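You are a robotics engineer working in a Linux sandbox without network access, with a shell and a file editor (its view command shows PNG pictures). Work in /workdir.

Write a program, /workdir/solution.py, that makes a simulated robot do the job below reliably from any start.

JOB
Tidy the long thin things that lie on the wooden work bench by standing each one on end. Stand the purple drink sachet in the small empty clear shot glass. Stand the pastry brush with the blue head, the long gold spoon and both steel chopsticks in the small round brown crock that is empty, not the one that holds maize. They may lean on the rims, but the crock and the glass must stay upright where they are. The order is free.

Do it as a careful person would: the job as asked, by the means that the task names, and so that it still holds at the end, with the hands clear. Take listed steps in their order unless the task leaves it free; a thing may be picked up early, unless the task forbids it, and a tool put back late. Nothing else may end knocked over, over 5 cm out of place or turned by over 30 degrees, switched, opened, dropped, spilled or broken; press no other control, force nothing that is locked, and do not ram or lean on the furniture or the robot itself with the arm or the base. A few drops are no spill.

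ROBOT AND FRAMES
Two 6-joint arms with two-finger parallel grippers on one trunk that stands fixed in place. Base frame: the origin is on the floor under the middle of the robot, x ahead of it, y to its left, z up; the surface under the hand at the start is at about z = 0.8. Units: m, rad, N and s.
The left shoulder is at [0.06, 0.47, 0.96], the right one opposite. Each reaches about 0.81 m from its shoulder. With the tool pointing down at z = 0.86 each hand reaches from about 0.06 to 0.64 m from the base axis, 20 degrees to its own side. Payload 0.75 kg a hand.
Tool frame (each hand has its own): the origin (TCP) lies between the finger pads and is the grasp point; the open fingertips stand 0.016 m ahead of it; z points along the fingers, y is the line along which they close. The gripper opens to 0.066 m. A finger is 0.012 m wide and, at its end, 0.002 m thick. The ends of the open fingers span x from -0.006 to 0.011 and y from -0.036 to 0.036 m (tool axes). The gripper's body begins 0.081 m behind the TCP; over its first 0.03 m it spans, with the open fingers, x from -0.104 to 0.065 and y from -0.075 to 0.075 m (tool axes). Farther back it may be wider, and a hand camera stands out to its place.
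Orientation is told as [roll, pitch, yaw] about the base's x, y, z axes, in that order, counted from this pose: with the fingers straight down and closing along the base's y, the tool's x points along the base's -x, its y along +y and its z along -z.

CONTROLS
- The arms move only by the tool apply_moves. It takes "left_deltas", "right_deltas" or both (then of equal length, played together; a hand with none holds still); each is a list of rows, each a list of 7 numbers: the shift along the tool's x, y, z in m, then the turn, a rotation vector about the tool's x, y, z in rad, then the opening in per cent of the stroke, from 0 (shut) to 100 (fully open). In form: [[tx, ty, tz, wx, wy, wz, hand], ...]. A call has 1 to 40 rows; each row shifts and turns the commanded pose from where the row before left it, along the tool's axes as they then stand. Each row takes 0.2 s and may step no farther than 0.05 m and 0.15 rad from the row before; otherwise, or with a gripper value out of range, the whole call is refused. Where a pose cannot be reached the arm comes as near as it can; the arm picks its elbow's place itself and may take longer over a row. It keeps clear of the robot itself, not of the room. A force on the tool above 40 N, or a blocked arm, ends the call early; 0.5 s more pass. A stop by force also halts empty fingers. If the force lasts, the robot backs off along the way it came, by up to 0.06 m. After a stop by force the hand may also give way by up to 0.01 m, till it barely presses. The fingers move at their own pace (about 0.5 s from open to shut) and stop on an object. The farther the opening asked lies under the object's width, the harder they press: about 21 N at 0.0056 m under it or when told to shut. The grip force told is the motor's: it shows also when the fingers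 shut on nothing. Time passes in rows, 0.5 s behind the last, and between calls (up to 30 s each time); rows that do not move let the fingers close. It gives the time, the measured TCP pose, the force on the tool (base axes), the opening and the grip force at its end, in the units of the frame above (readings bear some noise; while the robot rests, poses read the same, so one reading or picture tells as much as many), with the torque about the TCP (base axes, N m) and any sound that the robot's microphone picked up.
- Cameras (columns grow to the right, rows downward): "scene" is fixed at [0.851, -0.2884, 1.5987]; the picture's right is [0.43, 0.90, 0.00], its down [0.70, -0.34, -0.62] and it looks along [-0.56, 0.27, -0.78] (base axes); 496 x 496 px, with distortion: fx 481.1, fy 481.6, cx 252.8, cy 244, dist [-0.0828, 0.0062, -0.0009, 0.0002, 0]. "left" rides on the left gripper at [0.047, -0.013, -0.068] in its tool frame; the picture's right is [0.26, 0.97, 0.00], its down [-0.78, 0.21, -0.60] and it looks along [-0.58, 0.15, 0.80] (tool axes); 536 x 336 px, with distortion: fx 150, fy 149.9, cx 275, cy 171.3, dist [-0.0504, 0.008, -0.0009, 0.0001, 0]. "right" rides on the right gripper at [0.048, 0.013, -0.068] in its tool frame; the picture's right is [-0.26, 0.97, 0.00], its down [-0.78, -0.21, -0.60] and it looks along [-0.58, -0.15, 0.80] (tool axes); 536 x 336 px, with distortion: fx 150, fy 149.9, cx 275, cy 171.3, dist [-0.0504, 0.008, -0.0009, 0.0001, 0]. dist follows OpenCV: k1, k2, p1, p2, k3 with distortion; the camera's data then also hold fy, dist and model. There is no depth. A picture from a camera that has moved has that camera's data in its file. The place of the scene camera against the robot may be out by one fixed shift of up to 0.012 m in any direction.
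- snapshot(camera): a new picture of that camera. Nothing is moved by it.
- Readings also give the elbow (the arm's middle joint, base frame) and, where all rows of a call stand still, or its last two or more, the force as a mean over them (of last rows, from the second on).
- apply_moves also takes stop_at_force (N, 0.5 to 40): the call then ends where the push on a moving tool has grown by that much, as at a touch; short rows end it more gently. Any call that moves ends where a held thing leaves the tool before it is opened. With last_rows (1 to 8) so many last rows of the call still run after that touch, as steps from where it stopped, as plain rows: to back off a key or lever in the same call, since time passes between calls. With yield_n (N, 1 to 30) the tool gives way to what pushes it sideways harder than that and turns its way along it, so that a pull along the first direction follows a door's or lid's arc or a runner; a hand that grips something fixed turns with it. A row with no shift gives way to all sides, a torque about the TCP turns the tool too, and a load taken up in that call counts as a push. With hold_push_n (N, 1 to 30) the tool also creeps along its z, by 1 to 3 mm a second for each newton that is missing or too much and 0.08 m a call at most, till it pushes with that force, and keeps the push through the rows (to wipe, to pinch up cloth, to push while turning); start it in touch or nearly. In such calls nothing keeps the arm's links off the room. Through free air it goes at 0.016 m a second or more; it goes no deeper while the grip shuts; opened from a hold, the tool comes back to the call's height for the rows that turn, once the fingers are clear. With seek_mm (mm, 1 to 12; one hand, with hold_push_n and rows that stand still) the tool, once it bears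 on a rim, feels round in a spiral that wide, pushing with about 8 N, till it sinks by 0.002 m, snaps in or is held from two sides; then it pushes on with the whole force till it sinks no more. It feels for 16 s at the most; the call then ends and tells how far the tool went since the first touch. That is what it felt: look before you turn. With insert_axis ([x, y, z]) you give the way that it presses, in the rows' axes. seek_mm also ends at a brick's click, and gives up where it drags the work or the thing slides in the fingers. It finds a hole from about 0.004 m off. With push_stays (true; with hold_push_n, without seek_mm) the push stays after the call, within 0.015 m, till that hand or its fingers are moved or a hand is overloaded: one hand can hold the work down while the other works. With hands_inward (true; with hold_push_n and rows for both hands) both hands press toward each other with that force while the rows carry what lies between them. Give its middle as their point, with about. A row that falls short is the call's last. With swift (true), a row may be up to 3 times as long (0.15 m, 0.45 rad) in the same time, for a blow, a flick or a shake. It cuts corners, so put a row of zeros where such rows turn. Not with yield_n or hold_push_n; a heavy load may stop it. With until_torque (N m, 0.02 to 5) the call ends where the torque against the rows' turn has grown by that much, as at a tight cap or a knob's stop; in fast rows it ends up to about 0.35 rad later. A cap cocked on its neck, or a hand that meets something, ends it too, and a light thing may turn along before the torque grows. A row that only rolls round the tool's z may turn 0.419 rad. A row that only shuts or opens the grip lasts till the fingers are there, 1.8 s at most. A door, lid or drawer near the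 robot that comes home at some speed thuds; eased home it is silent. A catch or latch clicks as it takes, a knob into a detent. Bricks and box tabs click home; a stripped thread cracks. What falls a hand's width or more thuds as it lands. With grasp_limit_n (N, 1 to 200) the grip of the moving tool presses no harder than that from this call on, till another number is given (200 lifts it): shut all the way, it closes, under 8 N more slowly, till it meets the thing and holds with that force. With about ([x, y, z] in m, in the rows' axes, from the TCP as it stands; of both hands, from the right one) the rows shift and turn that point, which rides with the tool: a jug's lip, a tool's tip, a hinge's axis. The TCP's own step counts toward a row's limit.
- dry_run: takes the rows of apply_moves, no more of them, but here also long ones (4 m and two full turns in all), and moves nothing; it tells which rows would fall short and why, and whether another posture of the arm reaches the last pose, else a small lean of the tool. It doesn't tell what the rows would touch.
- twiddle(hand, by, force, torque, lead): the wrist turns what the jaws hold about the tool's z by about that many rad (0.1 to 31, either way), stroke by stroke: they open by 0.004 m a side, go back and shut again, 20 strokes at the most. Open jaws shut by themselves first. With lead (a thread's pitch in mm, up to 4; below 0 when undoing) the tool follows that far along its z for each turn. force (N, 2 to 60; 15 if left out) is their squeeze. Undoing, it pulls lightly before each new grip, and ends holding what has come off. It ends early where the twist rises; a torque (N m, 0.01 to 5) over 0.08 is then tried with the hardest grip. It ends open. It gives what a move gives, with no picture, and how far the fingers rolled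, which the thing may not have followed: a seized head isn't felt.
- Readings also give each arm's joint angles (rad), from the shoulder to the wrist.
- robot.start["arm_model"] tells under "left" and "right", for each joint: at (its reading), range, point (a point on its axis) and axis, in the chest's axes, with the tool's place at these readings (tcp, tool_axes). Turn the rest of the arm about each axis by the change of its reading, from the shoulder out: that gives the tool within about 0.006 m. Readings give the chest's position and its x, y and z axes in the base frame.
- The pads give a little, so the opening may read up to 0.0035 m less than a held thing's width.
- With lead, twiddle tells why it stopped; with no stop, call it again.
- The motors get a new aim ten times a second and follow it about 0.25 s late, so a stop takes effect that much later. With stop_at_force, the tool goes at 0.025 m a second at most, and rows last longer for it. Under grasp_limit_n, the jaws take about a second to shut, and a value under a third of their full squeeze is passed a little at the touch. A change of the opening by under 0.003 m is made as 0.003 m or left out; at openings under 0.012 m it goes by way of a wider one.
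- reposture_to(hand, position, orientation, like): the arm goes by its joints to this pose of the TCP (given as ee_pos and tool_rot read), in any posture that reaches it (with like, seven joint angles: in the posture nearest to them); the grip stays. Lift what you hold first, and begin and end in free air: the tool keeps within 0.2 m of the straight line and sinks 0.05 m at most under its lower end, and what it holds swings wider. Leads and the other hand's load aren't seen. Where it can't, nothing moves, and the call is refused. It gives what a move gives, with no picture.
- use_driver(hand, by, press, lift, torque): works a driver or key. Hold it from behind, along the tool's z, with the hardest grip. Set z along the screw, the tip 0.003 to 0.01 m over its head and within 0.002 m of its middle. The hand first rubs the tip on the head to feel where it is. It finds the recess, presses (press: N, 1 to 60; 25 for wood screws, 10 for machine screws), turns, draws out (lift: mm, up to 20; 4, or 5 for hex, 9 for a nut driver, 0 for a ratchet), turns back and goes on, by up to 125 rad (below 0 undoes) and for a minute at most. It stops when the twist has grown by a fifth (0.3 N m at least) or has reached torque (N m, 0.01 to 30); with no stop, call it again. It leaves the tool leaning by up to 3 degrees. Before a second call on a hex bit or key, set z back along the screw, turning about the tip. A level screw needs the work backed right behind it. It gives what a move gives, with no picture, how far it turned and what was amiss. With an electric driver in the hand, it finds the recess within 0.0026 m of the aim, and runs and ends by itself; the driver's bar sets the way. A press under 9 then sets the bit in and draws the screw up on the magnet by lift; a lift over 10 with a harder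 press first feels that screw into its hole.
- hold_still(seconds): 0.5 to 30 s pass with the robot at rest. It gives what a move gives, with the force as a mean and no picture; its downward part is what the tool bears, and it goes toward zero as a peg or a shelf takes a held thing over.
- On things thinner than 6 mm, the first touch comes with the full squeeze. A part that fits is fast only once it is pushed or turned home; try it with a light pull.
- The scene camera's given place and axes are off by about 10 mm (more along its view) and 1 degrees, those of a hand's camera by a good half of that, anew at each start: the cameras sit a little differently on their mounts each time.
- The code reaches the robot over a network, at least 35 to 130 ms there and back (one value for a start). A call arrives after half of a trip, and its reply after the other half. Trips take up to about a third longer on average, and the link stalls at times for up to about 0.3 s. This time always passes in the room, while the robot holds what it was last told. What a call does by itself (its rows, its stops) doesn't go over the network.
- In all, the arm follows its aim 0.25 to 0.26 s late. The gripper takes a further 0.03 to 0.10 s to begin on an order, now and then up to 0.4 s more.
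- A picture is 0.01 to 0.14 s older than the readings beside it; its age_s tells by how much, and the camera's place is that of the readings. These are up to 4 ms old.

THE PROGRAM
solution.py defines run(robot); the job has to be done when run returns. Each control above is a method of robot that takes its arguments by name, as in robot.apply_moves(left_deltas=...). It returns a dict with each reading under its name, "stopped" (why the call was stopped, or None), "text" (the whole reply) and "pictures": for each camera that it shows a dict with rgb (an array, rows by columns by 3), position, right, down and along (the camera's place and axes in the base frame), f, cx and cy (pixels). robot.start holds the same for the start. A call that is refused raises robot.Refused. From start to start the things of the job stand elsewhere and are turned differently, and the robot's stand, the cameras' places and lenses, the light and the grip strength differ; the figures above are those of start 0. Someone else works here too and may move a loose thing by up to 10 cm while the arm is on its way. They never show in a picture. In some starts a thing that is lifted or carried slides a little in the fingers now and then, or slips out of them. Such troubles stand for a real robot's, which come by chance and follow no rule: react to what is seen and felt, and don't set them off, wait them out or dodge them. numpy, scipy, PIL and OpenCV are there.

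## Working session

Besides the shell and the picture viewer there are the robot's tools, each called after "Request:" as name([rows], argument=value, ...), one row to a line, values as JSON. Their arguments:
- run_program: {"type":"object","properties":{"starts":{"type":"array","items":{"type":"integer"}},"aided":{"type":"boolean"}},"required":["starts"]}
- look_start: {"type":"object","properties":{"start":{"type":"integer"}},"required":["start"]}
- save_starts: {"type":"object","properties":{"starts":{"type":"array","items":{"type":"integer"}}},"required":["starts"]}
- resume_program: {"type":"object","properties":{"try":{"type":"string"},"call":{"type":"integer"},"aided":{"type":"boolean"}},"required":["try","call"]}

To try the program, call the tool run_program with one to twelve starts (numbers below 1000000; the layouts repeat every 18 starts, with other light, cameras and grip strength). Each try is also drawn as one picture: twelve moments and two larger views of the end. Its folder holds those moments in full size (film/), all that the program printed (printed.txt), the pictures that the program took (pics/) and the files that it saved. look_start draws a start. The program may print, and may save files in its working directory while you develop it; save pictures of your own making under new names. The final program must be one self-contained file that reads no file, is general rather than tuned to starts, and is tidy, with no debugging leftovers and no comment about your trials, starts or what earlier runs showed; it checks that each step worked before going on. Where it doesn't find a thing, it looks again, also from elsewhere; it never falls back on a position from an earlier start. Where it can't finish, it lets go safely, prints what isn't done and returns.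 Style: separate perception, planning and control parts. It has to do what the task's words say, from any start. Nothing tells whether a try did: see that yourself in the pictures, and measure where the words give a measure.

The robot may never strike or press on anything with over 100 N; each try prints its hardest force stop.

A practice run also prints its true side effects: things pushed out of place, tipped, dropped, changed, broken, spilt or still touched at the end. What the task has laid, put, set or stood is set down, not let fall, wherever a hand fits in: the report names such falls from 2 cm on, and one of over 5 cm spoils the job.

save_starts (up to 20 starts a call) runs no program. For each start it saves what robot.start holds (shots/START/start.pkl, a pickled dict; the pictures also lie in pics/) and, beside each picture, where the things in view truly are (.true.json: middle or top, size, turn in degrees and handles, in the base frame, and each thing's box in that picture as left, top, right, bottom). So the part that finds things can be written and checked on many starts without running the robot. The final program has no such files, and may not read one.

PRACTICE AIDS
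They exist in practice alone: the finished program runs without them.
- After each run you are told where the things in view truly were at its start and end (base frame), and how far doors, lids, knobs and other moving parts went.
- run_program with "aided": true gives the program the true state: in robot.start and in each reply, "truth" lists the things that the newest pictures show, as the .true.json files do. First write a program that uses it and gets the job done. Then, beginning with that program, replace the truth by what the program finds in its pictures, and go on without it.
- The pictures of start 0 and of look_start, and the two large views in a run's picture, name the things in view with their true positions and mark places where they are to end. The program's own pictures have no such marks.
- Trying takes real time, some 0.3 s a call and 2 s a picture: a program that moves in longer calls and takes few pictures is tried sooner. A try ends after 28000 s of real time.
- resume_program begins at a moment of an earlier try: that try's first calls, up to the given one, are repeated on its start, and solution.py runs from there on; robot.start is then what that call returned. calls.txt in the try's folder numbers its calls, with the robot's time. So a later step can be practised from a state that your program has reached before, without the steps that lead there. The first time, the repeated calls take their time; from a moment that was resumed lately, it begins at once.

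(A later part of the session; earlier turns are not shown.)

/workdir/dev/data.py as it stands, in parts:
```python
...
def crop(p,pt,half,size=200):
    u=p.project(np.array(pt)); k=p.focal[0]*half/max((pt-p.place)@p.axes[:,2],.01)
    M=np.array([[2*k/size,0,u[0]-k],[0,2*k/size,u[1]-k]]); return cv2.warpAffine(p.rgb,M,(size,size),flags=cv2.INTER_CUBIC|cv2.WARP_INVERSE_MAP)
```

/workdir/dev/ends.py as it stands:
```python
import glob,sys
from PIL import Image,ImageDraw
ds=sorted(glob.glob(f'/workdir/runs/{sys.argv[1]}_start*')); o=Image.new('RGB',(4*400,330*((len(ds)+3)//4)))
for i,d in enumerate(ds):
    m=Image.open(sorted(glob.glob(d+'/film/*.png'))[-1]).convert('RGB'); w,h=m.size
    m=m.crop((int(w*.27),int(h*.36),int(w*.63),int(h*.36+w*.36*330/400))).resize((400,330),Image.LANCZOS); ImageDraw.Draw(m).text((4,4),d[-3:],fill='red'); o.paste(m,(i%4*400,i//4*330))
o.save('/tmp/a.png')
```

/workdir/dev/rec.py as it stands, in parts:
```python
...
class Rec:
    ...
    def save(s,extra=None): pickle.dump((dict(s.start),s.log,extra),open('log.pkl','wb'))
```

```bash
cd /workdir && python dev/ends.py 049; ls runs/049_start819/pics/*.png | sed -n '24,50p' | xargs -n1 basename | sed 's/.png//' | tr '\n' ' '; echo;  ls runs/049_start821/pics/*.png | sed -n '24,66p' | xargs -n1 basename | sed 's/.png//' | tr '\n' ' '
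```

```text
061_right 068_left 075_left 081_left 084_left 090_right 096_left 101_left 103_left 105_left 111_left 114_left 120_left 126_right 132_right 134_right 148_right 150_right 152_right 156_left 158_left 160_left 164_left 172_right 177_right 179_right 184_right 
061_right 071_left 077_left 083_left 086_left 092_right 095_right 097_right 100_right 104_right 113_left 119_left 125_left 129_left 134_left 142_right 147_right 149_right 154_right 157_right 162_right 171_left 176_left 183_left 186_left 191_left 199_right 206_right 218_right 223_left 225_left 228_left 232_right 234_right 236_right 
```

View /tmp/a.png

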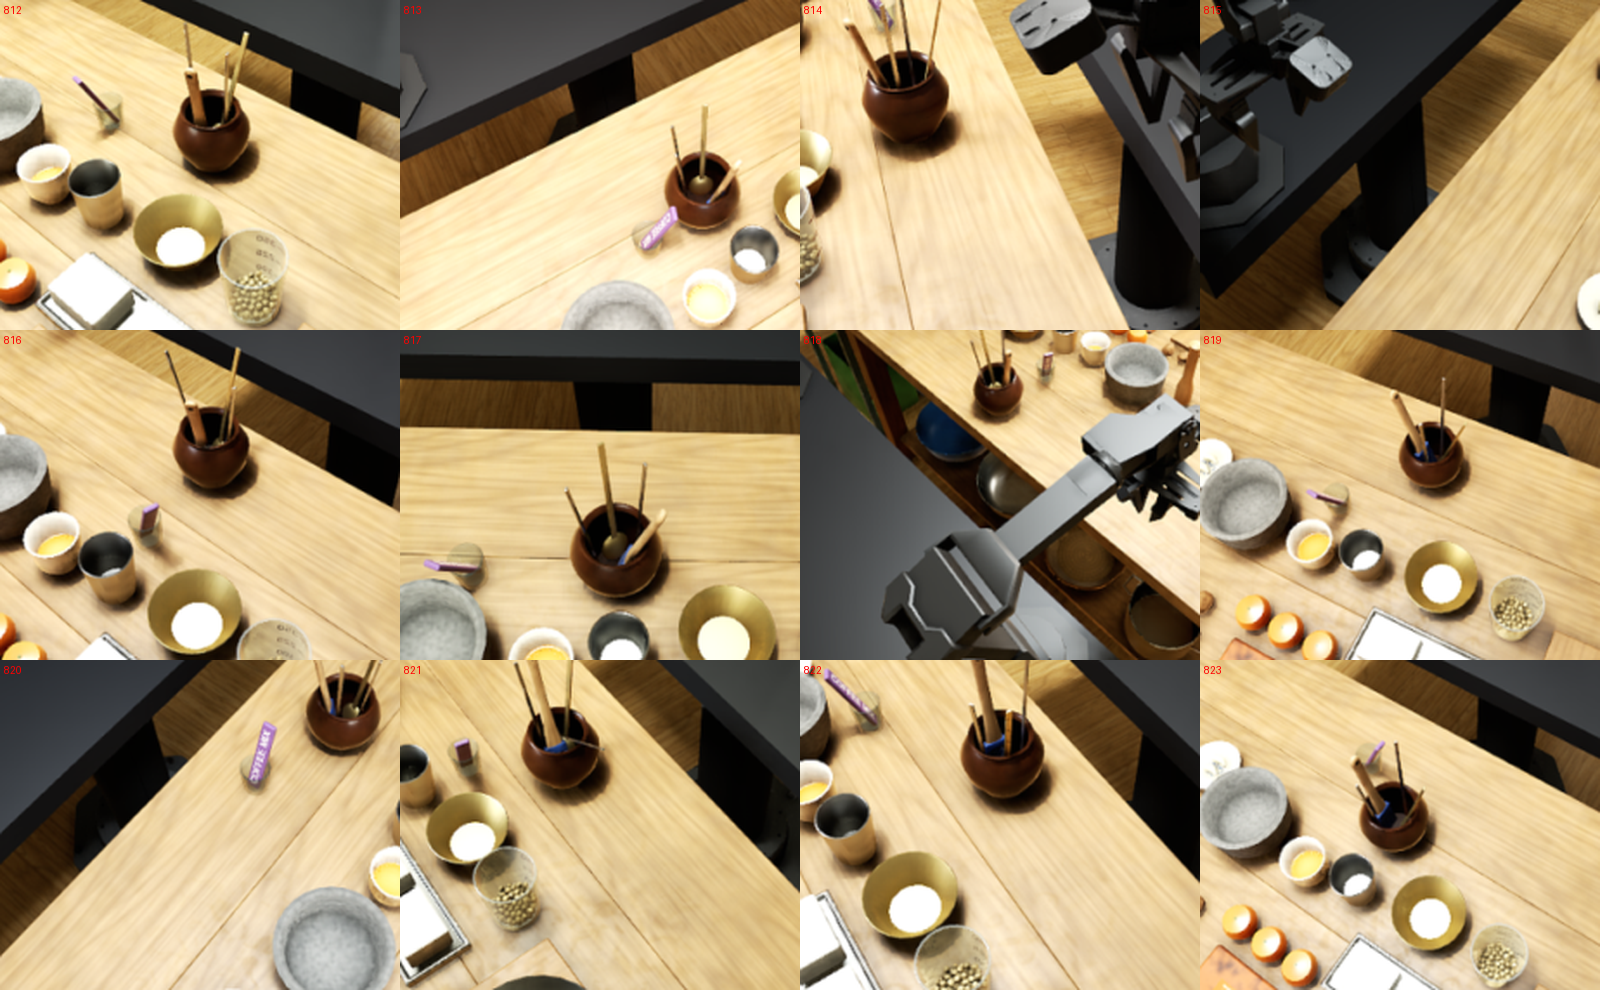

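```bash
cd /workdir && python - <<'E'
from PIL import Image,ImageDraw
import glob,os
def nth(s,i): return os.path.basename(sorted(glob.glob(f'runs/049_start{s}/pics/*.png'))[i])[:-4]
names=[(815,nth(815,-5)),(815,nth(815,-2)),(819,'134_right'),(812,nth(812,30)),(812,nth(812,32)),(821,'119_left'),(821,'125_left'),(821,'129_left'),(821,'223_left')]
im=Image.new('RGB',(536*3,336*3))
for i,(s,n) in enumerate(names):
    a=Image.open(f'runs/049_start{s}/pics/{n}.png').convert('RGB'); ImageDraw.Draw(a).text((4,4),f'{s} {n}',fill='red'); im.paste(a,(536*(i%3),336*(i//3)))
im.save('/tmp/a.png')
E
sed -n 66,92p runs/049_start812/calls.txt | awk '{printf "%s:%s:%s ", $1,$2,substr($4,1,1)} END{print ""}'
```

```text
66:153.4:a 67:153.5:s 68:157.9:a 69:160.9:a 70:168.0:a 71:168.1:s 72:169.8:a 73:171.1:a 74:172.1:a 75:173.1:a 76:173.9:a 77:175.9:a 78:176.1:s 79:178.4:a 80:179.6:a 81:181.4:a 82:182.2:r 83:185.3:a 84:186.1:r 85:193.0:a 86:195.0:a 87:195.1:s 88:197.8:a 89:197.9:s 90:199.8:a 91:199.9:s 92:210.2:a 
```

View /tmp/a.png

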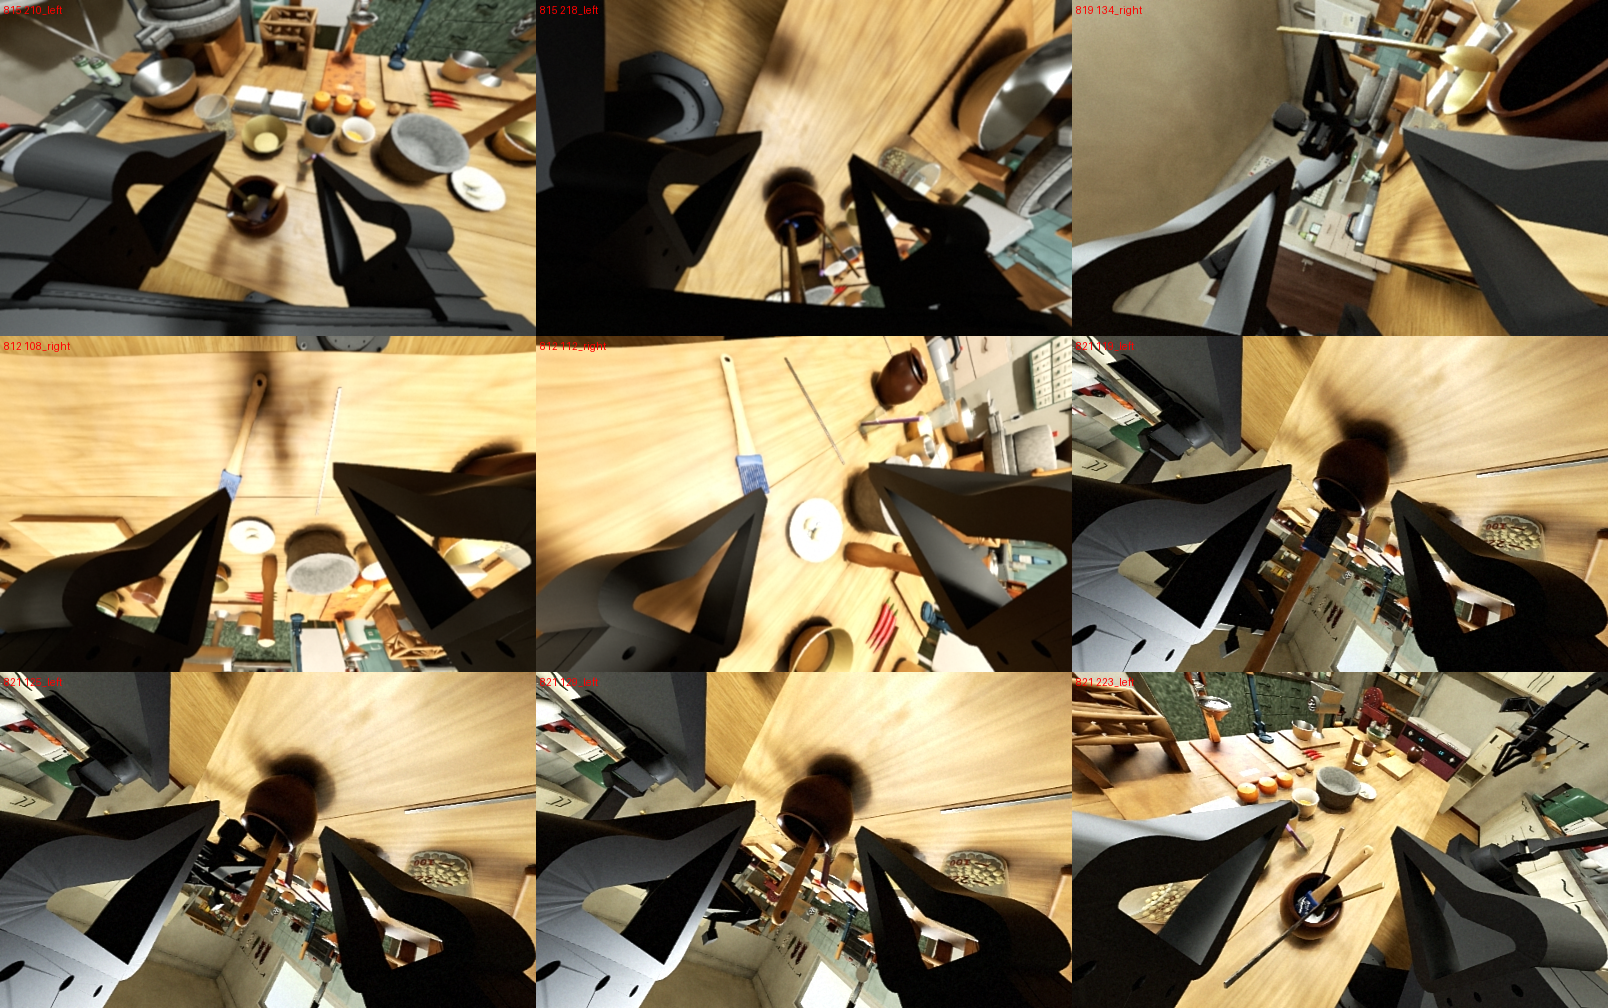

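Request:
run_program(starts=[91824,91825,91826,91827,91828,91829,91830,91831,91832,91833,91834,91835])

```text
start 91824: the program ran to its end; ended at 607 s after 266 calls; force stops 0; side effects: none; picture: runs/050_start91824/film.png
truly, at the start (base frame, m): drink sachet middle [0.495, -0.23, 0.804], turned -170.0 degrees; shot top [0.572, -0.056, 0.808], turned -12.0 degrees; pastry brush middle [0.409, -0.451, 0.806], turned 10.0 degrees; long spoon middle [0.317, 0.304, 0.802], turned -88.0 degrees; steel chopstick middle [0.45, -0.28, 0.802], turned -180.0 degrees; steel chopstick middle [0.478, 0.13, 0.802], turned -129.0 degrees; small crock middle [0.412, -0.071, 0.851], turned -42.0 degrees; small glass middle [0.573, -0.056, 0.828], turned -12.0 degrees; rice wine bowl middle [0.63, 0.092, 0.823], turned 90.0 degrees; steel cup middle [0.655, -0.04, 0.839], turned 90.0 degrees; soybean measuring cup middle [0.635, 0.22, 0.85], turned -90.0 degrees; tea cup middle [0.675, -0.13, 0.833], turned 90.0 degrees; fresh tofu block middle [0.763, 0.065, 0.828]
truly, at the end (base frame, m): drink sachet middle [0.578, -0.04, 0.867], turned 72.0 degrees; shot top [0.572, -0.056, 0.808], turned -12.0 degrees; pastry brush middle [0.444, -0.06, 0.906], turned -158.0 degrees; crock top [0.412, -0.071, 0.805], turned -42.0 degrees; long spoon middle [0.378, -0.062, 0.907], turned -12.0 degrees; steel chopstick middle [0.417, -0.109, 0.916], turned -52.0 degrees; steel chopstick middle [0.419, -0.035, 0.917], turned 64.0 degrees; garlic clove middle [0.604, -0.425, 0.81], turned 90.0 degrees; side dish plate middle [0.62, -0.425, 0.81], turned 90.0 degrees; garlic clove middle [0.628, -0.425, 0.81], turned 90.0 degrees
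truly, parts that move: hand vacuum power button slides from 0 (shut) to 2 (open) mm: -0 at the start, -0 to -0 on the way, -0 at the end
Setback with the steel chopstick: its foot isn't seen just over the vessel.
Setback with the steel chopstick: its foot isn't seen just over the vessel.
Done: each thing was seen to stand in its vessel.

start 91825: the program ran to its end; ended at 421 s after 190 calls; force stops 0; side effects: none; picture: runs/050_start91825/film.png
truly, at the start (base frame, m): drink sachet middle [0.404, -0.044, 0.804], turned 94.0 degrees; shot top [0.548, -0.145, 0.808], turned 98.0 degrees; pastry brush middle [0.373, -0.267, 0.806], turned 2.0 degrees; long spoon middle [0.395, 0.412, 0.802], turned -124.0 degrees; steel chopstick middle [0.422, -0.181, 0.802], turned -4.0 degrees; steel chopstick middle [0.392, 0.244, 0.802], turned -14.0 degrees; small glass middle [0.548, -0.144, 0.828], turned 98.0 degrees; small crock middle [0.53, 0.05, 0.851], turned 90.0 degrees; stone mortar middle [0.665, -0.17, 0.843], turned 90.0 degrees; tea cup middle [0.675, -0.03, 0.833], turned 90.0 degrees; garlic clove middle [0.604, -0.325, 0.81], turned 90.0 degrees; steel cup middle [0.655, 0.06, 0.839], turned 90.0 degrees; side dish plate middle [0.62, -0.325, 0.81], turned 90.0 degrees; rice wine bowl middle [0.63, 0.192, 0.823], turned 90.0 degrees; garlic clove middle [0.628, -0.325, 0.81], turned 90.0 degrees; soybean measuring cup middle [0.635, 0.32, 0.85], turned -90.0 degrees
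truly, at the end (base frame, m): drink sachet middle [0.565, -0.14, 0.867], turned -167.0 degrees; shot top [0.548, -0.145, 0.808], turned 99.0 degrees; pastry brush middle [0.562, 0.059, 0.906], turned -159.0 degrees; crock top [0.53, 0.05, 0.805], turned 90.0 degrees; long spoon middle [0.493, 0.051, 0.908], turned 19.0 degrees; steel chopstick middle [0.524, 0.011, 0.908], turned 84.0 degrees; steel chopstick middle [0.528, 0.088, 0.917], turned -89.0 degrees
truly, parts that move: hand vacuum power button slides from 0 (shut) to 2 (open) mm: -0 at the start, -0 to -0 on the way, -0 at the end
Setback with the drink sachet: it is no longer seen where it lay.
Done: each thing was seen to stand in its vessel.

start 91826: the program ran to its end; ended at 449 s after 201 calls; force stops 0; side effects: none; picture: runs/050_start91826/film.png
truly, at the start (base frame, m): drink sachet middle [0.518, -0.139, 0.804], turned 172.0 degrees; shot top [0.583, 0.01, 0.808], turned -8.0 degrees; pastry brush middle [0.483, -0.284, 0.806], turned 160.0 degrees; long spoon middle [0.501, 0.462, 0.802], turned 144.0 degrees; steel chopstick middle [0.488, -0.165, 0.802], turned 0.0 degrees; steel chopstick middle [0.51, 0.3, 0.802], turned -180.0 degrees; small crock middle [0.443, 0.029, 0.851], turned -128.0 degrees; thick wooden board middle [0.7, -0.76, 0.814], turned -90.0 degrees; small glass middle [0.584, 0.01, 0.828], turned -8.0 degrees; small crock middle [0.695, -1.07, 0.851], turned 90.0 degrees; dried maize ear middle [0.808, -0.901, 0.815], turned -85.0 degrees
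truly, at the end (base frame, m): drink sachet middle [0.576, -0.004, 0.868], turned -115.0 degrees; shot top [0.583, 0.01, 0.808], turned -8.0 degrees; pastry brush middle [0.442, -0.005, 0.907], turned 88.0 degrees; crock top [0.443, 0.029, 0.805], turned -128.0 degrees; long spoon middle [0.451, 0.064, 0.909], turned -101.0 degrees; steel chopstick middle [0.478, 0.038, 0.917], turned -169.0 degrees; steel chopstick middle [0.408, 0.037, 0.917], turned 166.0 degrees
truly, parts that move: hand vacuum power button slides from 0 (shut) to 2 (open) mm: -0 at the start, -0 to -0 on the way, -0 at the end
Setback with the long spoon: the fingers closed to 0.0000 m, which is not its width.
Done: each thing was seen to stand in its vessel.

start 91827: the program ran to its end; ended at 398 s after 178 calls; force stops 0; side effects: none; picture: runs/050_start91827/film.png
truly, at the start (base frame, m): drink sachet middle [0.496, -0.239, 0.804], turned 33.0 degrees; shot top [0.63, -0.138, 0.808], turned 99.0 degrees; pastry brush middle [0.504, -0.436, 0.806], turned -147.0 degrees; long spoon middle [0.463, 0.344, 0.802], turned -174.0 degrees; steel chopstick middle [0.503, -0.323, 0.802], turned -13.0 degrees; steel chopstick middle [0.445, 0.14, 0.802], turned 20.0 degrees; small crock middle [0.489, -0.022, 0.851], turned 41.0 degrees; small glass middle [0.63, -0.137, 0.828], turned 99.0 degrees
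truly, at the end (base frame, m): drink sachet middle [0.646, -0.14, 0.868], turned 174.0 degrees; shot top [0.63, -0.138, 0.808], turned 99.0 degrees; pastry brush middle [0.489, -0.056, 0.907], turned 91.0 degrees; crock top [0.489, -0.022, 0.805], turned 41.0 degrees; long spoon middle [0.489, 0.014, 0.902], turned -87.0 degrees; steel chopstick middle [0.524, -0.015, 0.917], turned -165.0 degrees; steel chopstick middle [0.452, -0.02, 0.917], turned 180.0 degrees
truly, parts that move: hand vacuum power button slides from 0 (shut) to 2 (open) mm: -0 at the start, -0 to -0 on the way, -0 at the end
Done: each thing was seen to stand in its vessel.

start 91828: the program ran to its end; ended at 412 s after 170 calls; force stops 0; side effects: none; picture: runs/050_start91828/film.png
truly, at the start (base frame, m): drink sachet middle [0.411, -0.129, 0.804], turned -159.0 degrees; shot top [0.416, -0.019, 0.808], turned -160.0 degrees; pastry brush middle [0.375, -0.305, 0.806], turned -135.0 degrees; long spoon middle [0.471, 0.451, 0.802], turned -17.0 degrees; steel chopstick middle [0.517, -0.188, 0.802], turned 99.0 degrees; steel chopstick middle [0.459, 0.316, 0.802], turned -15.0 degrees; small crock middle [0.463, 0.147, 0.851], turned -26.0 degrees; small glass middle [0.415, -0.019, 0.828], turned -160.0 degrees; rice wine bowl middle [0.63, 0.192, 0.823], turned 90.0 degrees; soybean measuring cup middle [0.635, 0.32, 0.85], turned -90.0 degrees; steel cup middle [0.655, 0.06, 0.839], turned 90.0 degrees; stone mortar middle [0.665, -0.17, 0.843], turned 90.0 degrees; tea cup middle [0.675, -0.03, 0.833], turned 90.0 degrees; garlic clove middle [0.604, -0.325, 0.81], turned 90.0 degrees; side dish plate middle [0.62, -0.325, 0.81], turned 90.0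 degrees; garlic clove middle [0.628, -0.325, 0.81], turned 90.0 degrees
truly, at the end (base frame, m): drink sachet middle [0.415, -0.003, 0.868], turned 94.0 degrees; shot top [0.416, -0.019, 0.808], turned -160.0 degrees; pastry brush middle [0.435, 0.128, 0.907], turned 33.0 degrees; crock top [0.463, 0.147, 0.805], turned -26.0 degrees; long spoon middle [0.475, 0.182, 0.908], turned -111.0 degrees; steel chopstick middle [0.471, 0.11, 0.916], turned -81.0 degrees; steel chopstick middle [0.44, 0.175, 0.916], turned -64.0 degrees
truly, parts that move: hand vacuum power button slides from 0 (shut) to 2 (open) mm: -0 at the start, -0 to -0 on the way, -0 at the end
Done: each thing was seen to stand in its vessel.

start 91829: the program ran to its end; ended at 522 s after 238 calls; force stops 0; side effects: none; picture: runs/050_start91829/film.png
truly, at the start (base frame, m): drink sachet middle [0.506, -0.207, 0.804], turned -173.0 degrees; shot top [0.569, -0.027, 0.808], turned -162.0 degrees; pastry brush middle [0.353, -0.413, 0.806], turned -57.0 degrees; long spoon middle [0.393, 0.387, 0.802], turned -178.0 degrees; steel chopstick middle [0.45, -0.28, 0.802], turned -180.0 degrees; steel chopstick middle [0.526, 0.312, 0.802], turned 89.0 degrees; small crock middle [0.449, 0.062, 0.851], turned 173.0 degrees; small glass middle [0.568, -0.027, 0.828], turned -162.0 degrees; rice wine bowl middle [0.63, 0.092, 0.823], turned 90.0 degrees; soybean measuring cup middle [0.635, 0.22, 0.85], turned -90.0 degrees; steel cup middle [0.655, -0.04, 0.839], turned 90.0 degrees; thick wooden board middle [0.65, -0.86, 0.814], turned -90.0 degrees
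truly, at the end (base frame, m): drink sachet middle [0.575, -0.011, 0.867], turned 70.0 degrees; shot top [0.569, -0.027, 0.808], turned -162.0 degrees; pastry brush middle [0.477, 0.078, 0.907], turned -150.0 degrees; crock top [0.449, 0.062, 0.805], turned 172.0 degrees; long spoon middle [0.412, 0.064, 0.907], turned -4.0 degrees; steel chopstick middle [0.456, 0.027, 0.916], turned -97.0 degrees; steel chopstick middle [0.441, 0.096, 0.917], turned -99.0 degrees; garlic clove middle [0.604, -0.425, 0.81], turned 90.0 degrees; side dish plate middle [0.62, -0.425, 0.81], turned 90.0 degrees; garlic clove middle [0.628, -0.425, 0.81], turned 90.0 degrees; hand vacuum middle [0.536, 0.75, 0.821], turned -180.0 degrees
truly, parts that move: hand vacuum power button slides from 0 (shut) to 2 (open) mm: -0 at the start, -0 to -0 on the way, -0 at the end
Setback with the steel chopstick: the fingers closed to 0.0000 m, which is not its width.
Done: each thing was seen to stand in its vessel.

start 91830: the program ran to its end; ended at 470 s after 195 calls; force stops 0; side effects: none; picture: runs/050_start91830/film.png
truly, at the start (base frame, m): drink sachet middle [0.362, -0.177, 0.804], turned -141.0 degrees; shot top [0.542, -0.181, 0.808], turned 99.0 degrees; pastry brush middle [0.474, -0.362, 0.806], turned -129.0 degrees; long spoon middle [0.438, 0.361, 0.802], turned -35.0 degrees; steel chopstick middle [0.45, -0.23, 0.802], turned -180.0 degrees; steel chopstick middle [0.46, 0.25, 0.802], turned -180.0 degrees; small glass middle [0.542, -0.18, 0.828], turned 99.0 degrees; small crock middle [0.422, 0.025, 0.851], turned 55.0 degrees; stone mortar middle [0.665, -0.22, 0.843], turned 90.0 degrees; garlic clove middle [0.604, -0.375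, 0.81], turned 90.0 degrees; side dish plate middle [0.62, -0.375, 0.81], turned 90.0 degrees; garlic clove middle [0.628, -0.375, 0.81], turned 90.0 degrees; tea cup middle [0.675, -0.08, 0.833], turned 90.0 degrees; wooden pestle middle [0.715, -0.335, 0.895], turned 90.0 degrees; steel cup middle [0.655, 0.01, 0.839], turned 90.0 degrees; rice wine bowl middle [0.63, 0.142, 0.823], turned 90.0 degrees
truly, at the end (base frame, m): drink sachet middle [0.557, -0.19, 0.867], turned 149.0 degrees; shot top [0.542, -0.181, 0.808], turned 99.0 degrees; pastry brush middle [0.418, -0.008, 0.907], turned 86.0 degrees; crock top [0.422, 0.025, 0.805], turned 55.0 degrees; long spoon middle [0.432, 0.059, 0.909], turned -105.0 degrees; steel chopstick middle [0.455, 0.033, 0.896], turned 13.0 degrees; steel chopstick middle [0.387, 0.03, 0.916], turned -171.0 degrees; hand vacuum power button middle [0.456, 0.8, 0.897], slid to -0.0 (shut 0.0, open 0.002); garlic clove middle [0.604, -0.375, 0.81], turned 90.0 degrees
truly, parts that move: hand vacuum power button slides from 0 (shut) to 2 (open) mm: -0 at the start, -0 to -0 on the way, -0 at the end
Setback with the pastry brush: it is no longer seen where it lay.
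Done: each thing was seen to stand in its vessel.

start 91831: the program ran to its end; ended at 403 s after 178 calls; force stops 0; side effects: none; picture: runs/050_start91831/film.png
truly, at the start (base frame, m): drink sachet middle [0.48, -0.13, 0.804], turned -180.0 degrees; shot top [0.453, -0.066, 0.808], turned -152.0 degrees; pastry brush middle [0.449, -0.368, 0.806], turned -43.0 degrees; long spoon middle [0.391, 0.444, 0.802], turned 7.0 degrees; steel chopstick middle [0.438, -0.182, 0.802], turned -7.0 degrees; steel chopstick middle [0.396, 0.23, 0.802], turned -136.0 degrees; small glass middle [0.452, -0.067, 0.828], turned -152.0 degrees; small crock middle [0.53, 0.05, 0.851], turned 90.0 degrees; stone mortar middle [0.665, -0.17, 0.843], turned 90.0 degrees; garlic clove middle [0.604, -0.325, 0.81], turned 90.0 degrees; tea cup middle [0.675, -0.03, 0.833], turned 90.0 degrees; side dish plate middle [0.62, -0.325, 0.81], turned 90.0 degrees; rice wine bowl middle [0.63, 0.192, 0.823], turned 90.0 degrees; steel cup middle [0.655, 0.06, 0.839], turned 90.0 degrees; garlic clove middle [0.628, -0.325, 0.81], turned 90.0 degrees; soybean measuring cup middle [0.635, 0.32, 0.85], turned -90.0 degrees
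truly, at the end (base frame, m): drink sachet middle [0.456, -0.05, 0.867], turned 79.0 degrees; shot top [0.453, -0.066, 0.808], turned -152.0 degrees; pastry brush middle [0.531, 0.016, 0.908], turned 91.0 degrees; crock top [0.53, 0.05, 0.805], turned 90.0 degrees; long spoon middle [0.522, 0.085, 0.908], turned -80.0 degrees; steel chopstick middle [0.492, 0.047, 0.917], turned 23.0 degrees; steel chopstick middle [0.563, 0.041, 0.917], turned -9.0 degrees; hand vacuum power button middle [0.456, 0.85, 0.897], slid to -0.0 (shut 0.0, open 0.002)
truly, parts that move: hand vacuum power button slides from 0 (shut) to 2 (open) mm: -0 at the start, -0 to -0 on the way, -0 at the end
Done: each thing was seen to stand in its vessel.

start 91832: the program ran to its end; ended at 424 s after 187 calls; force stops 0; side effects: none; picture: runs/050_start91832/film.png
truly, at the start (base frame, m): drink sachet middle [0.466, -0.197, 0.804], turned -55.0 degrees; shot top [0.578, -0.108, 0.808], turned -170.0 degrees; pastry brush middle [0.401, -0.421, 0.806], turned 39.0 degrees; long spoon middle [0.5, 0.359, 0.802], turned -9.0 degrees; steel chopstick middle [0.45, -0.28, 0.802], turned -180.0 degrees; steel chopstick middle [0.46, 0.117, 0.802], turned -44.0 degrees; small crock middle [0.453, -0.044, 0.851], turned -13.0 degrees; small glass middle [0.577, -0.108, 0.828], turned -170.0 degrees; rice wine bowl middle [0.63, 0.092, 0.823], turned 90.0 degrees; soybean measuring cup middle [0.635, 0.22, 0.85], turned -90.0 degrees; steel cup middle [0.655, -0.04, 0.839], turned 90.0 degrees; stone mortar middle [0.665, -0.27, 0.843], turned 90.0 degrees; tea cup middle [0.675, -0.13, 0.833], turned 90.0 degrees; garlic clove middle [0.604, -0.425, 0.81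], turned 90.0 degrees; side dish plate middle [0.62, -0.425, 0.81], turned 90.0 degrees; garlic clove middle [0.628, -0.425, 0.81], turned 90.0 degrees
truly, at the end (base frame, m): drink sachet middle [0.585, -0.093, 0.867], turned 69.0 degrees; shot top [0.578, -0.108, 0.808], turned -170.0 degrees; pastry brush middle [0.485, -0.033, 0.907], turned -165.0 degrees; crock top [0.453, -0.044, 0.805], turned -13.0 degrees; long spoon middle [0.418, -0.035, 0.908], turned -18.0 degrees; steel chopstick middle [0.447, -0.082, 0.916], turned -80.0 degrees; steel chopstick middle [0.452, -0.008, 0.917], turned -96.0 degrees; hand vacuum power button middle [0.456, 0.75, 0.897], slid to -0.0 (shut 0.0, open 0.002); garlic clove middle [0.604, -0.425, 0.81], turned 90.0 degrees; side dish plate middle [0.62, -0.425, 0.81], turned 90.0 degrees; hand vacuum middle [0.536, 0.75, 0.821], turned -180.0 degrees; garlic clove middle [0.628, -0.425, 0.81], turned 90.0 degrees
truly, parts that move: hand vacuum power button slides from 0 (shut) to 2 (open) mm: -0 at the start, -0 to -0 on the way, -0 at the end
Done: each thing was seen to stand in its vessel.

start 91833: the program ran to its end; ended at 418 s after 179 calls; force stops 0; side effects: none; picture: runs/050_start91833/film.png
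truly, at the start (base frame, m): drink sachet middle [0.48, -0.18, 0.804], turned -180.0 degrees; shot top [0.488, -0.128, 0.808], turned -5.0 degrees; pastry brush middle [0.447, -0.419, 0.806], turned 45.0 degrees; long spoon middle [0.455, 0.422, 0.802], turned 91.0 degrees; steel chopstick middle [0.466, -0.281, 0.802], turned -180.0 degrees; steel chopstick middle [0.424, 0.209, 0.802], turned -25.0 degrees; small crock middle [0.464, -0.007, 0.851], turned -92.0 degrees; small glass middle [0.489, -0.128, 0.828], turned -5.0 degrees; rice wine bowl middle [0.63, 0.142, 0.823], turned 90.0 degrees; soybean measuring cup middle [0.635, 0.27, 0.85], turned -90.0 degrees; steel cup middle [0.655, 0.01, 0.839], turned 90.0 degrees; stone mortar middle [0.665, -0.22, 0.843], turned 90.0 degrees; tea cup middle [0.675, -0.08, 0.833], turned 90.0 degrees; garlic clove middle [0.604, -0.375, 0.81], turned 90.0 degrees; side dish plate middle [0.62, -0.375, 0.81], turned 90.0 degrees; garlic clove middle [0.628, -0.375, 0.81], turned 90.0 degrees
truly, at the end (base frame, m): drink sachet middle [0.486, -0.112, 0.868], turned 98.0 degrees; shot top [0.488, -0.128, 0.808], turned -5.0 degrees; pastry brush middle [0.495, 0.003, 0.907], turned -165.0 degrees; crock top [0.464, -0.007, 0.805], turned -92.0 degrees; long spoon middle [0.427, -0.006, 0.908], turned 5.0 degrees; steel chopstick middle [0.46, -0.044, 0.917], turned -105.0 degrees; steel chopstick middle [0.456, 0.029, 0.916], turned -76.0 degrees; hand vacuum power button middle [0.455, 0.8, 0.897], slid to -0.0 (shut 0.0, open 0.002); garlic clove middle [0.604, -0.375, 0.81], turned 90.0 degrees
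truly, parts that move: hand vacuum power button slides from 0 (shut) to 2 (open) mm: -0 at the start, -0 to -0 on the way, -0 at the end
Done: each thing was seen to stand in its vessel.

start 91834: the program ran to its end; ended at 397 s after 178 calls; force stops 0; side effects: none; picture: runs/050_start91834/film.png
truly, at the start (base frame, m): drink sachet middle [0.448, -0.181, 0.804], turned 126.0 degrees; shot top [0.536, -0.167, 0.808], turned 166.0 degrees; pastry brush middle [0.472, -0.387, 0.806], turned -51.0 degrees; long spoon middle [0.399, 0.324, 0.802], turned -74.0 degrees; steel chopstick middle [0.364, -0.225, 0.802], turned 86.0 degrees; steel chopstick middle [0.46, 0.2, 0.802], turned -180.0 degrees; small crock middle [0.45, -0.008, 0.851], turned 128.0 degrees; small glass middle [0.535, -0.167, 0.828], turned 166.0 degrees; stone mortar middle [0.665, -0.27, 0.843], turned 90.0 degrees; garlic clove middle [0.604, -0.425, 0.81], turned 90.0 degrees; tea cup middle [0.675, -0.13, 0.833], turned 90.0 degrees; rice wine bowl middle [0.63, 0.092, 0.823], turned 90.0 degrees; side dish plate middle [0.62, -0.425, 0.81], turned 90.0 degrees; garlic clove middle [0.628, -0.425, 0.81], turned 90.0 degrees; soybean measuring cup middle [0.635, 0.22, 0.85], turned -90.0 degrees; steel cup middle [0.655, -0.04, 0.839], turned 90.0 degrees
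truly, at the end (base frame, m): drink sachet middle [0.553, -0.169, 0.867], turned 175.0 degrees; shot top [0.536, -0.167, 0.808], turned 166.0 degrees; pastry brush middle [0.481, 0.003, 0.907], turned -167.0 degrees; crock top [0.45, -0.008, 0.805], turned 128.0 degrees; long spoon middle [0.413, -0.001, 0.908], turned -9.0 degrees; steel chopstick middle [0.46, -0.041, 0.917], turned -73.0 degrees; steel chopstick middle [0.451, 0.029, 0.917], turned 85.0 degrees; garlic clove middle [0.604, -0.425, 0.81], turned 90.0 degrees; side dish plate middle [0.62, -0.425, 0.81], turned 90.0 degrees; garlic clove middle [0.628, -0.425, 0.81], turned 90.0 degrees
truly, parts that move: hand vacuum power button slides from 0 (shut) to 2 (open) mm: -0 at the start, -0 to -0 on the way, -0 at the end
Done: each thing was seen to stand in its vessel.

start 91835: the program ran to its end; ended at 462 s after 197 calls; force stops 0; side effects: none; picture: runs/050_start91835/film.png
truly, at the start (base frame, m): drink sachet middle [0.48, -0.18, 0.804], turned -180.0 degrees; shot top [0.516, -0.109, 0.808], turned 59.0 degrees; pastry brush middle [0.39, -0.357, 0.806], turned 67.0 degrees; long spoon middle [0.393, 0.345, 0.802], turned -27.0 degrees; steel chopstick middle [0.467, -0.226, 0.802], turned 172.0 degrees; steel chopstick middle [0.421, 0.13, 0.802], turned 2.0 degrees; small crock middle [0.477, 0.013, 0.851], turned -14.0 degrees; small glass middle [0.517, -0.108, 0.828], turned 59.0 degrees; rice wine bowl middle [0.63, 0.142, 0.823], turned 90.0 degrees; steel cup middle [0.655, 0.01, 0.839], turned 90.0 degrees
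truly, at the end (base frame, m): drink sachet middle [0.519, -0.092, 0.867], turned 77.0 degrees; shot top [0.516, -0.109, 0.808], turned 59.0 degrees; pastry brush middle [0.509, 0.021, 0.907], turned -167.0 degrees; crock top [0.477, 0.013, 0.805], turned -14.0 degrees; long spoon middle [0.442, 0.02, 0.901], turned -13.0 degrees; steel chopstick middle [0.476, -0.022, 0.917], turned -87.0 degrees; steel chopstick middle [0.478, 0.049, 0.917], turned -92.0 degrees; garlic clove middle [0.604, -0.375, 0.81], turned 90.0 degrees
truly, parts that move: hand vacuum power button slides from 0 (shut) to 2 (open) mm: -0 at the start, -0 to -0 on the way, -0 at the end
Setback with the long spoon: it is no longer seen where it lay.
Done: each thing was seen to stand in its vessel.
```

```bash
cd /workdir && cmp solution.py dev/solution_049.py && echo same && wc -l solution.py && python dev/ends.py 050 && ls -la /tmp/a.png && ls
```

```text
same
2102 solution.py
-rw-r--r-- 1 agent agent 1715462 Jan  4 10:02 /tmp/a.png
dev
pics
runs
shots
solution.py
src
start0
```

View /tmp/a.png

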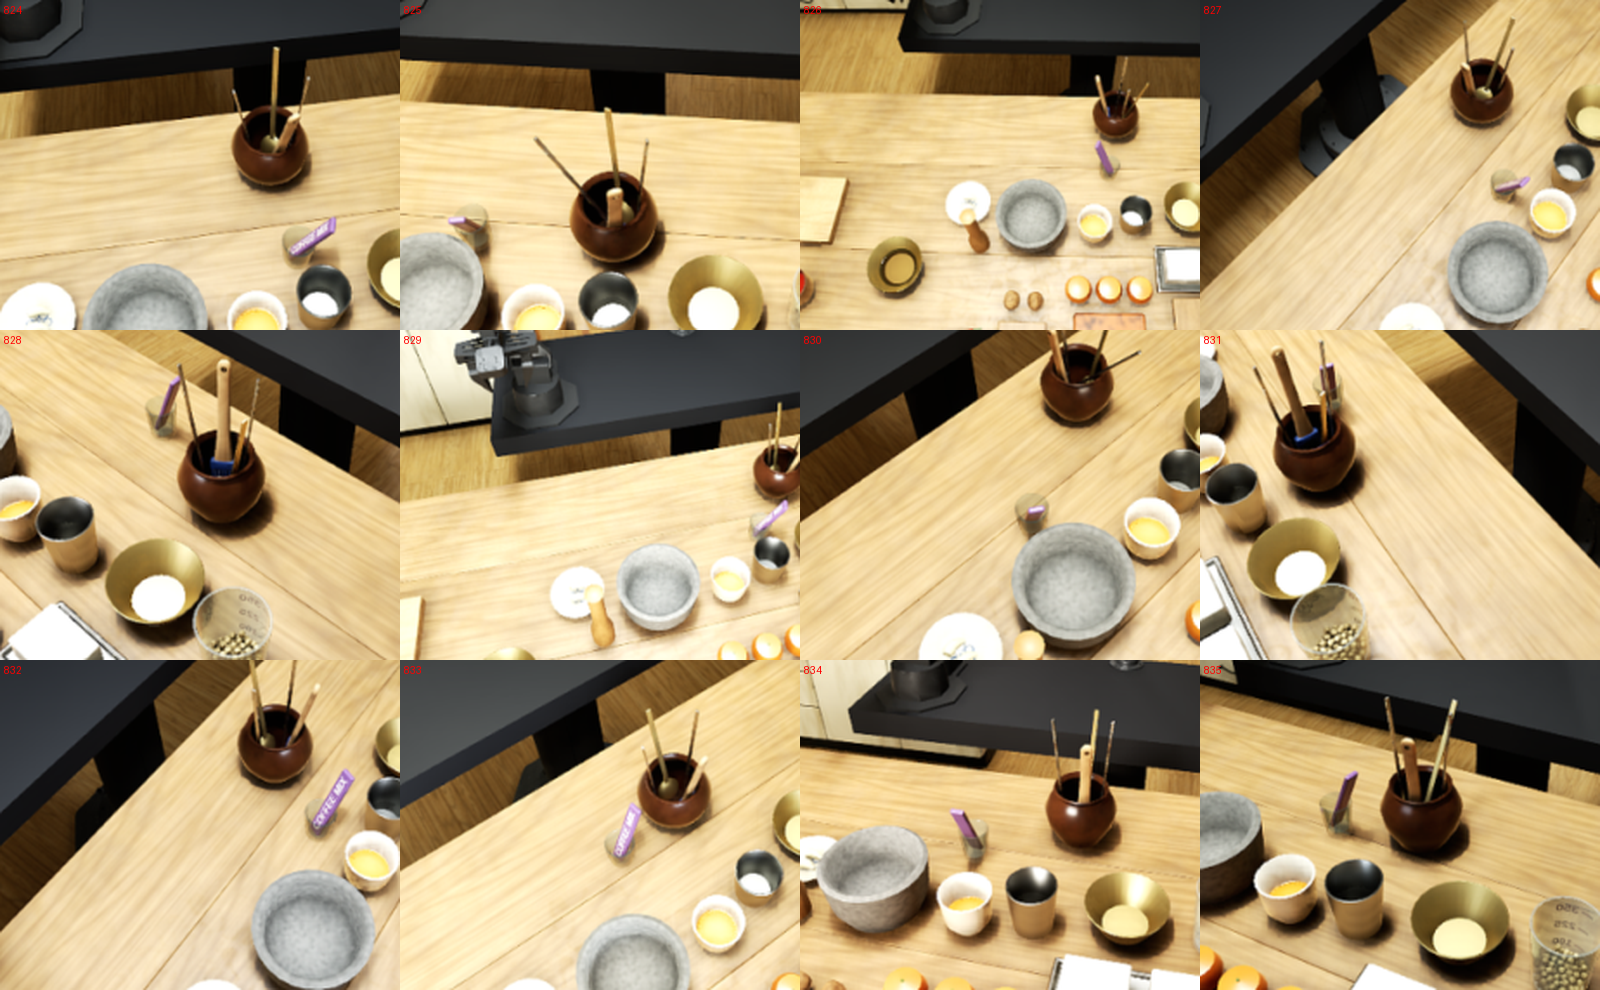

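```bash
cd /workdir && ls runs | tail -30 && cat dev/ends.py && grep -n -i -E "truth|open\(|pickle|start ?[0-9]|trial|debug|imwrite|\.save\(" solution.py
```

```text
045_start810
045_start811
047_start804
048_start801
048_start804
048_start808
049_start812
049_start813
049_start814
049_start815
049_start816
049_start817
049_start818
049_start819
049_start820
049_start821
049_start822
049_start823
050_start91824
050_start91825
050_start91826
050_start91827
050_start91828
050_start91829
050_start91830
050_start91831
050_start91832
050_start91833
050_start91834
050_start91835
import glob,sys
from PIL import Image,ImageDraw
ds=sorted(glob.glob(f'/workdir/runs/{sys.argv[1]}_start*')); o=Image.new('RGB',(4*400,330*((len(ds)+3)//4)))
for i,d in enumerate(ds):
    m=Image.open(sorted(glob.glob(d+'/film/*.png'))[-1]).convert('RGB'); w,h=m.size
    m=m.crop((int(w*.27),int(h*.36),int(w*.63),int(h*.36+w*.36*330/400))).resize((400,330),Image.LANCZOS); ImageDraw.Draw(m).text((4,4),d[-3:],fill='red'); o.paste(m,(i%4*400,i//4*330))
o.save('/tmp/a.png')
79:        trials = best[random.integers(len(best), size=count)]
80:        trials = np.concatenate([best, trials + 0.6 ** step * np.asarray(spread) * random.normal(size=trials.shape)])
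81:        scores = score(trials)
83:        best = trials[order]
705:    best, scores = search(lambda trials: vessel_scores(vessel.kind, trials, pictures), vessel.centre, 0.003, 5, 30)
```

```bash
cd /workdir && for d in runs/049_* runs/050_*; do echo "== $d"; cat $d/printed.txt | cut -c1-200 | head -30; done; ls runs/050_start91830 runs/050_start91830/film; ls runs/050_start91830/pics | grep png | tail -12
```

```text
== runs/049_start812
Setback with the pastry brush: a move was stopped (stopped in row 6 (right hand): the held thing left the tool; the commanded pose is now the measured one).
Done: each thing was seen to stand in its vessel.
== runs/049_start813
Done: each thing was seen to stand in its vessel.
== runs/049_start814
Done: each thing was seen to stand in its vessel.
== runs/049_start815
Done: each thing was seen to stand in its vessel.
== runs/049_start816
Done: each thing was seen to stand in its vessel.
== runs/049_start817
Done: each thing was seen to stand in its vessel.
== runs/049_start818
Done: each thing was seen to stand in its vessel.
== runs/049_start819
Setback with the long spoon: its foot isn't seen just over the vessel.
Done: each thing was seen to stand in its vessel.
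== runs/049_start820
Setback with the steel chopstick: it is no longer seen where it lay.
Done: each thing was seen to stand in its vessel.
== runs/049_start821
Setback with the pastry brush: it is no longer seen where it lay.
Done: each thing was seen to stand in its vessel.
== runs/049_start822
Setback with the pastry brush: it is no longer seen where it lay.
Done: each thing was seen to stand in its vessel.
== runs/049_start823
Done: each thing was seen to stand in its vessel.
== runs/050_start91824
Setback with the steel chopstick: its foot isn't seen just over the vessel.
Setback with the steel chopstick: its foot isn't seen just over the vessel.
Done: each thing was seen to stand in its vessel.
== runs/050_start91825
Setback with the drink sachet: it is no longer seen where it lay.
Done: each thing was seen to stand in its vessel.
== runs/050_start91826
Setback with the long spoon: the fingers closed to 0.0000 m, which is not its width.
Done: each thing was seen to stand in its vessel.
== runs/050_start91827
Done: each thing was seen to stand in its vessel.
== runs/050_start91828
Done: each thing was seen to stand in its vessel.
== runs/050_start91829
Setback with the steel chopstick: the fingers closed to 0.0000 m, which is not its width.
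Done: each thing was seen to stand in its vessel.
== runs/050_start91830
Setback with the pastry brush: it is no longer seen where it lay.
Done: each thing was seen to stand in its vessel.
== runs/050_start91831
Done: each thing was seen to stand in its vessel.
== runs/050_start91832
Done: each thing was seen to stand in its vessel.
== runs/050_start91833
Done: each thing was seen to stand in its vessel.
== runs/050_start91834
Done: each thing was seen to stand in its vessel.
== runs/050_start91835
Setback with the long spoon: it is no longer seen where it lay.
Done: each thing was seen to stand in its vessel.
runs/050_start91830:
calls.txt
film
film.png
pics
printed.txt
solution.py

runs/050_start91830/film:
00_0s.png
01_18s.png
02_41s.png
03_64s.png
04_87s.png
05_145s.png
06_181s.png
07_232s.png
08_273s.png
09_326s.png
10_405s.png
11_470s.png
190_right.png
197_left.png
202_left.png
204_left.png
211_left.png
214_left.png
218_left.png
220_left.png
222_left.png
226_right.png
228_right.png
230_right.png
```

```bash
cd /workdir && python - <<'E'
import glob
from PIL import Image
d='runs/050_start91830'
m=Image.open(sorted(glob.glob(d+'/film/*.png'))[-1]).convert('RGB'); w,h=m.size
a=m.crop((int(w*.40),int(h*.25),int(w*.65),int(h*.25+w*.32))).resize((600,768),Image.LANCZOS)
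ps=[p for p in sorted(glob.glob(d+'/pics/*.png')) if 'scene' not in p][-4:]
o=Image.new('RGB',(600+1072,768)); o.paste(a,(0,0))
for i,p in enumerate(ps): o.paste(Image.open(p).convert('RGB'),(600+i%2*536,i//2*336))
o.save('/tmp/b.png'); print(ps)
E
```

```text
['runs/050_start91830/pics/222_left.png', 'runs/050_start91830/pics/226_right.png', 'runs/050_start91830/pics/228_right.png', 'runs/050_start91830/pics/230_right.png']
```

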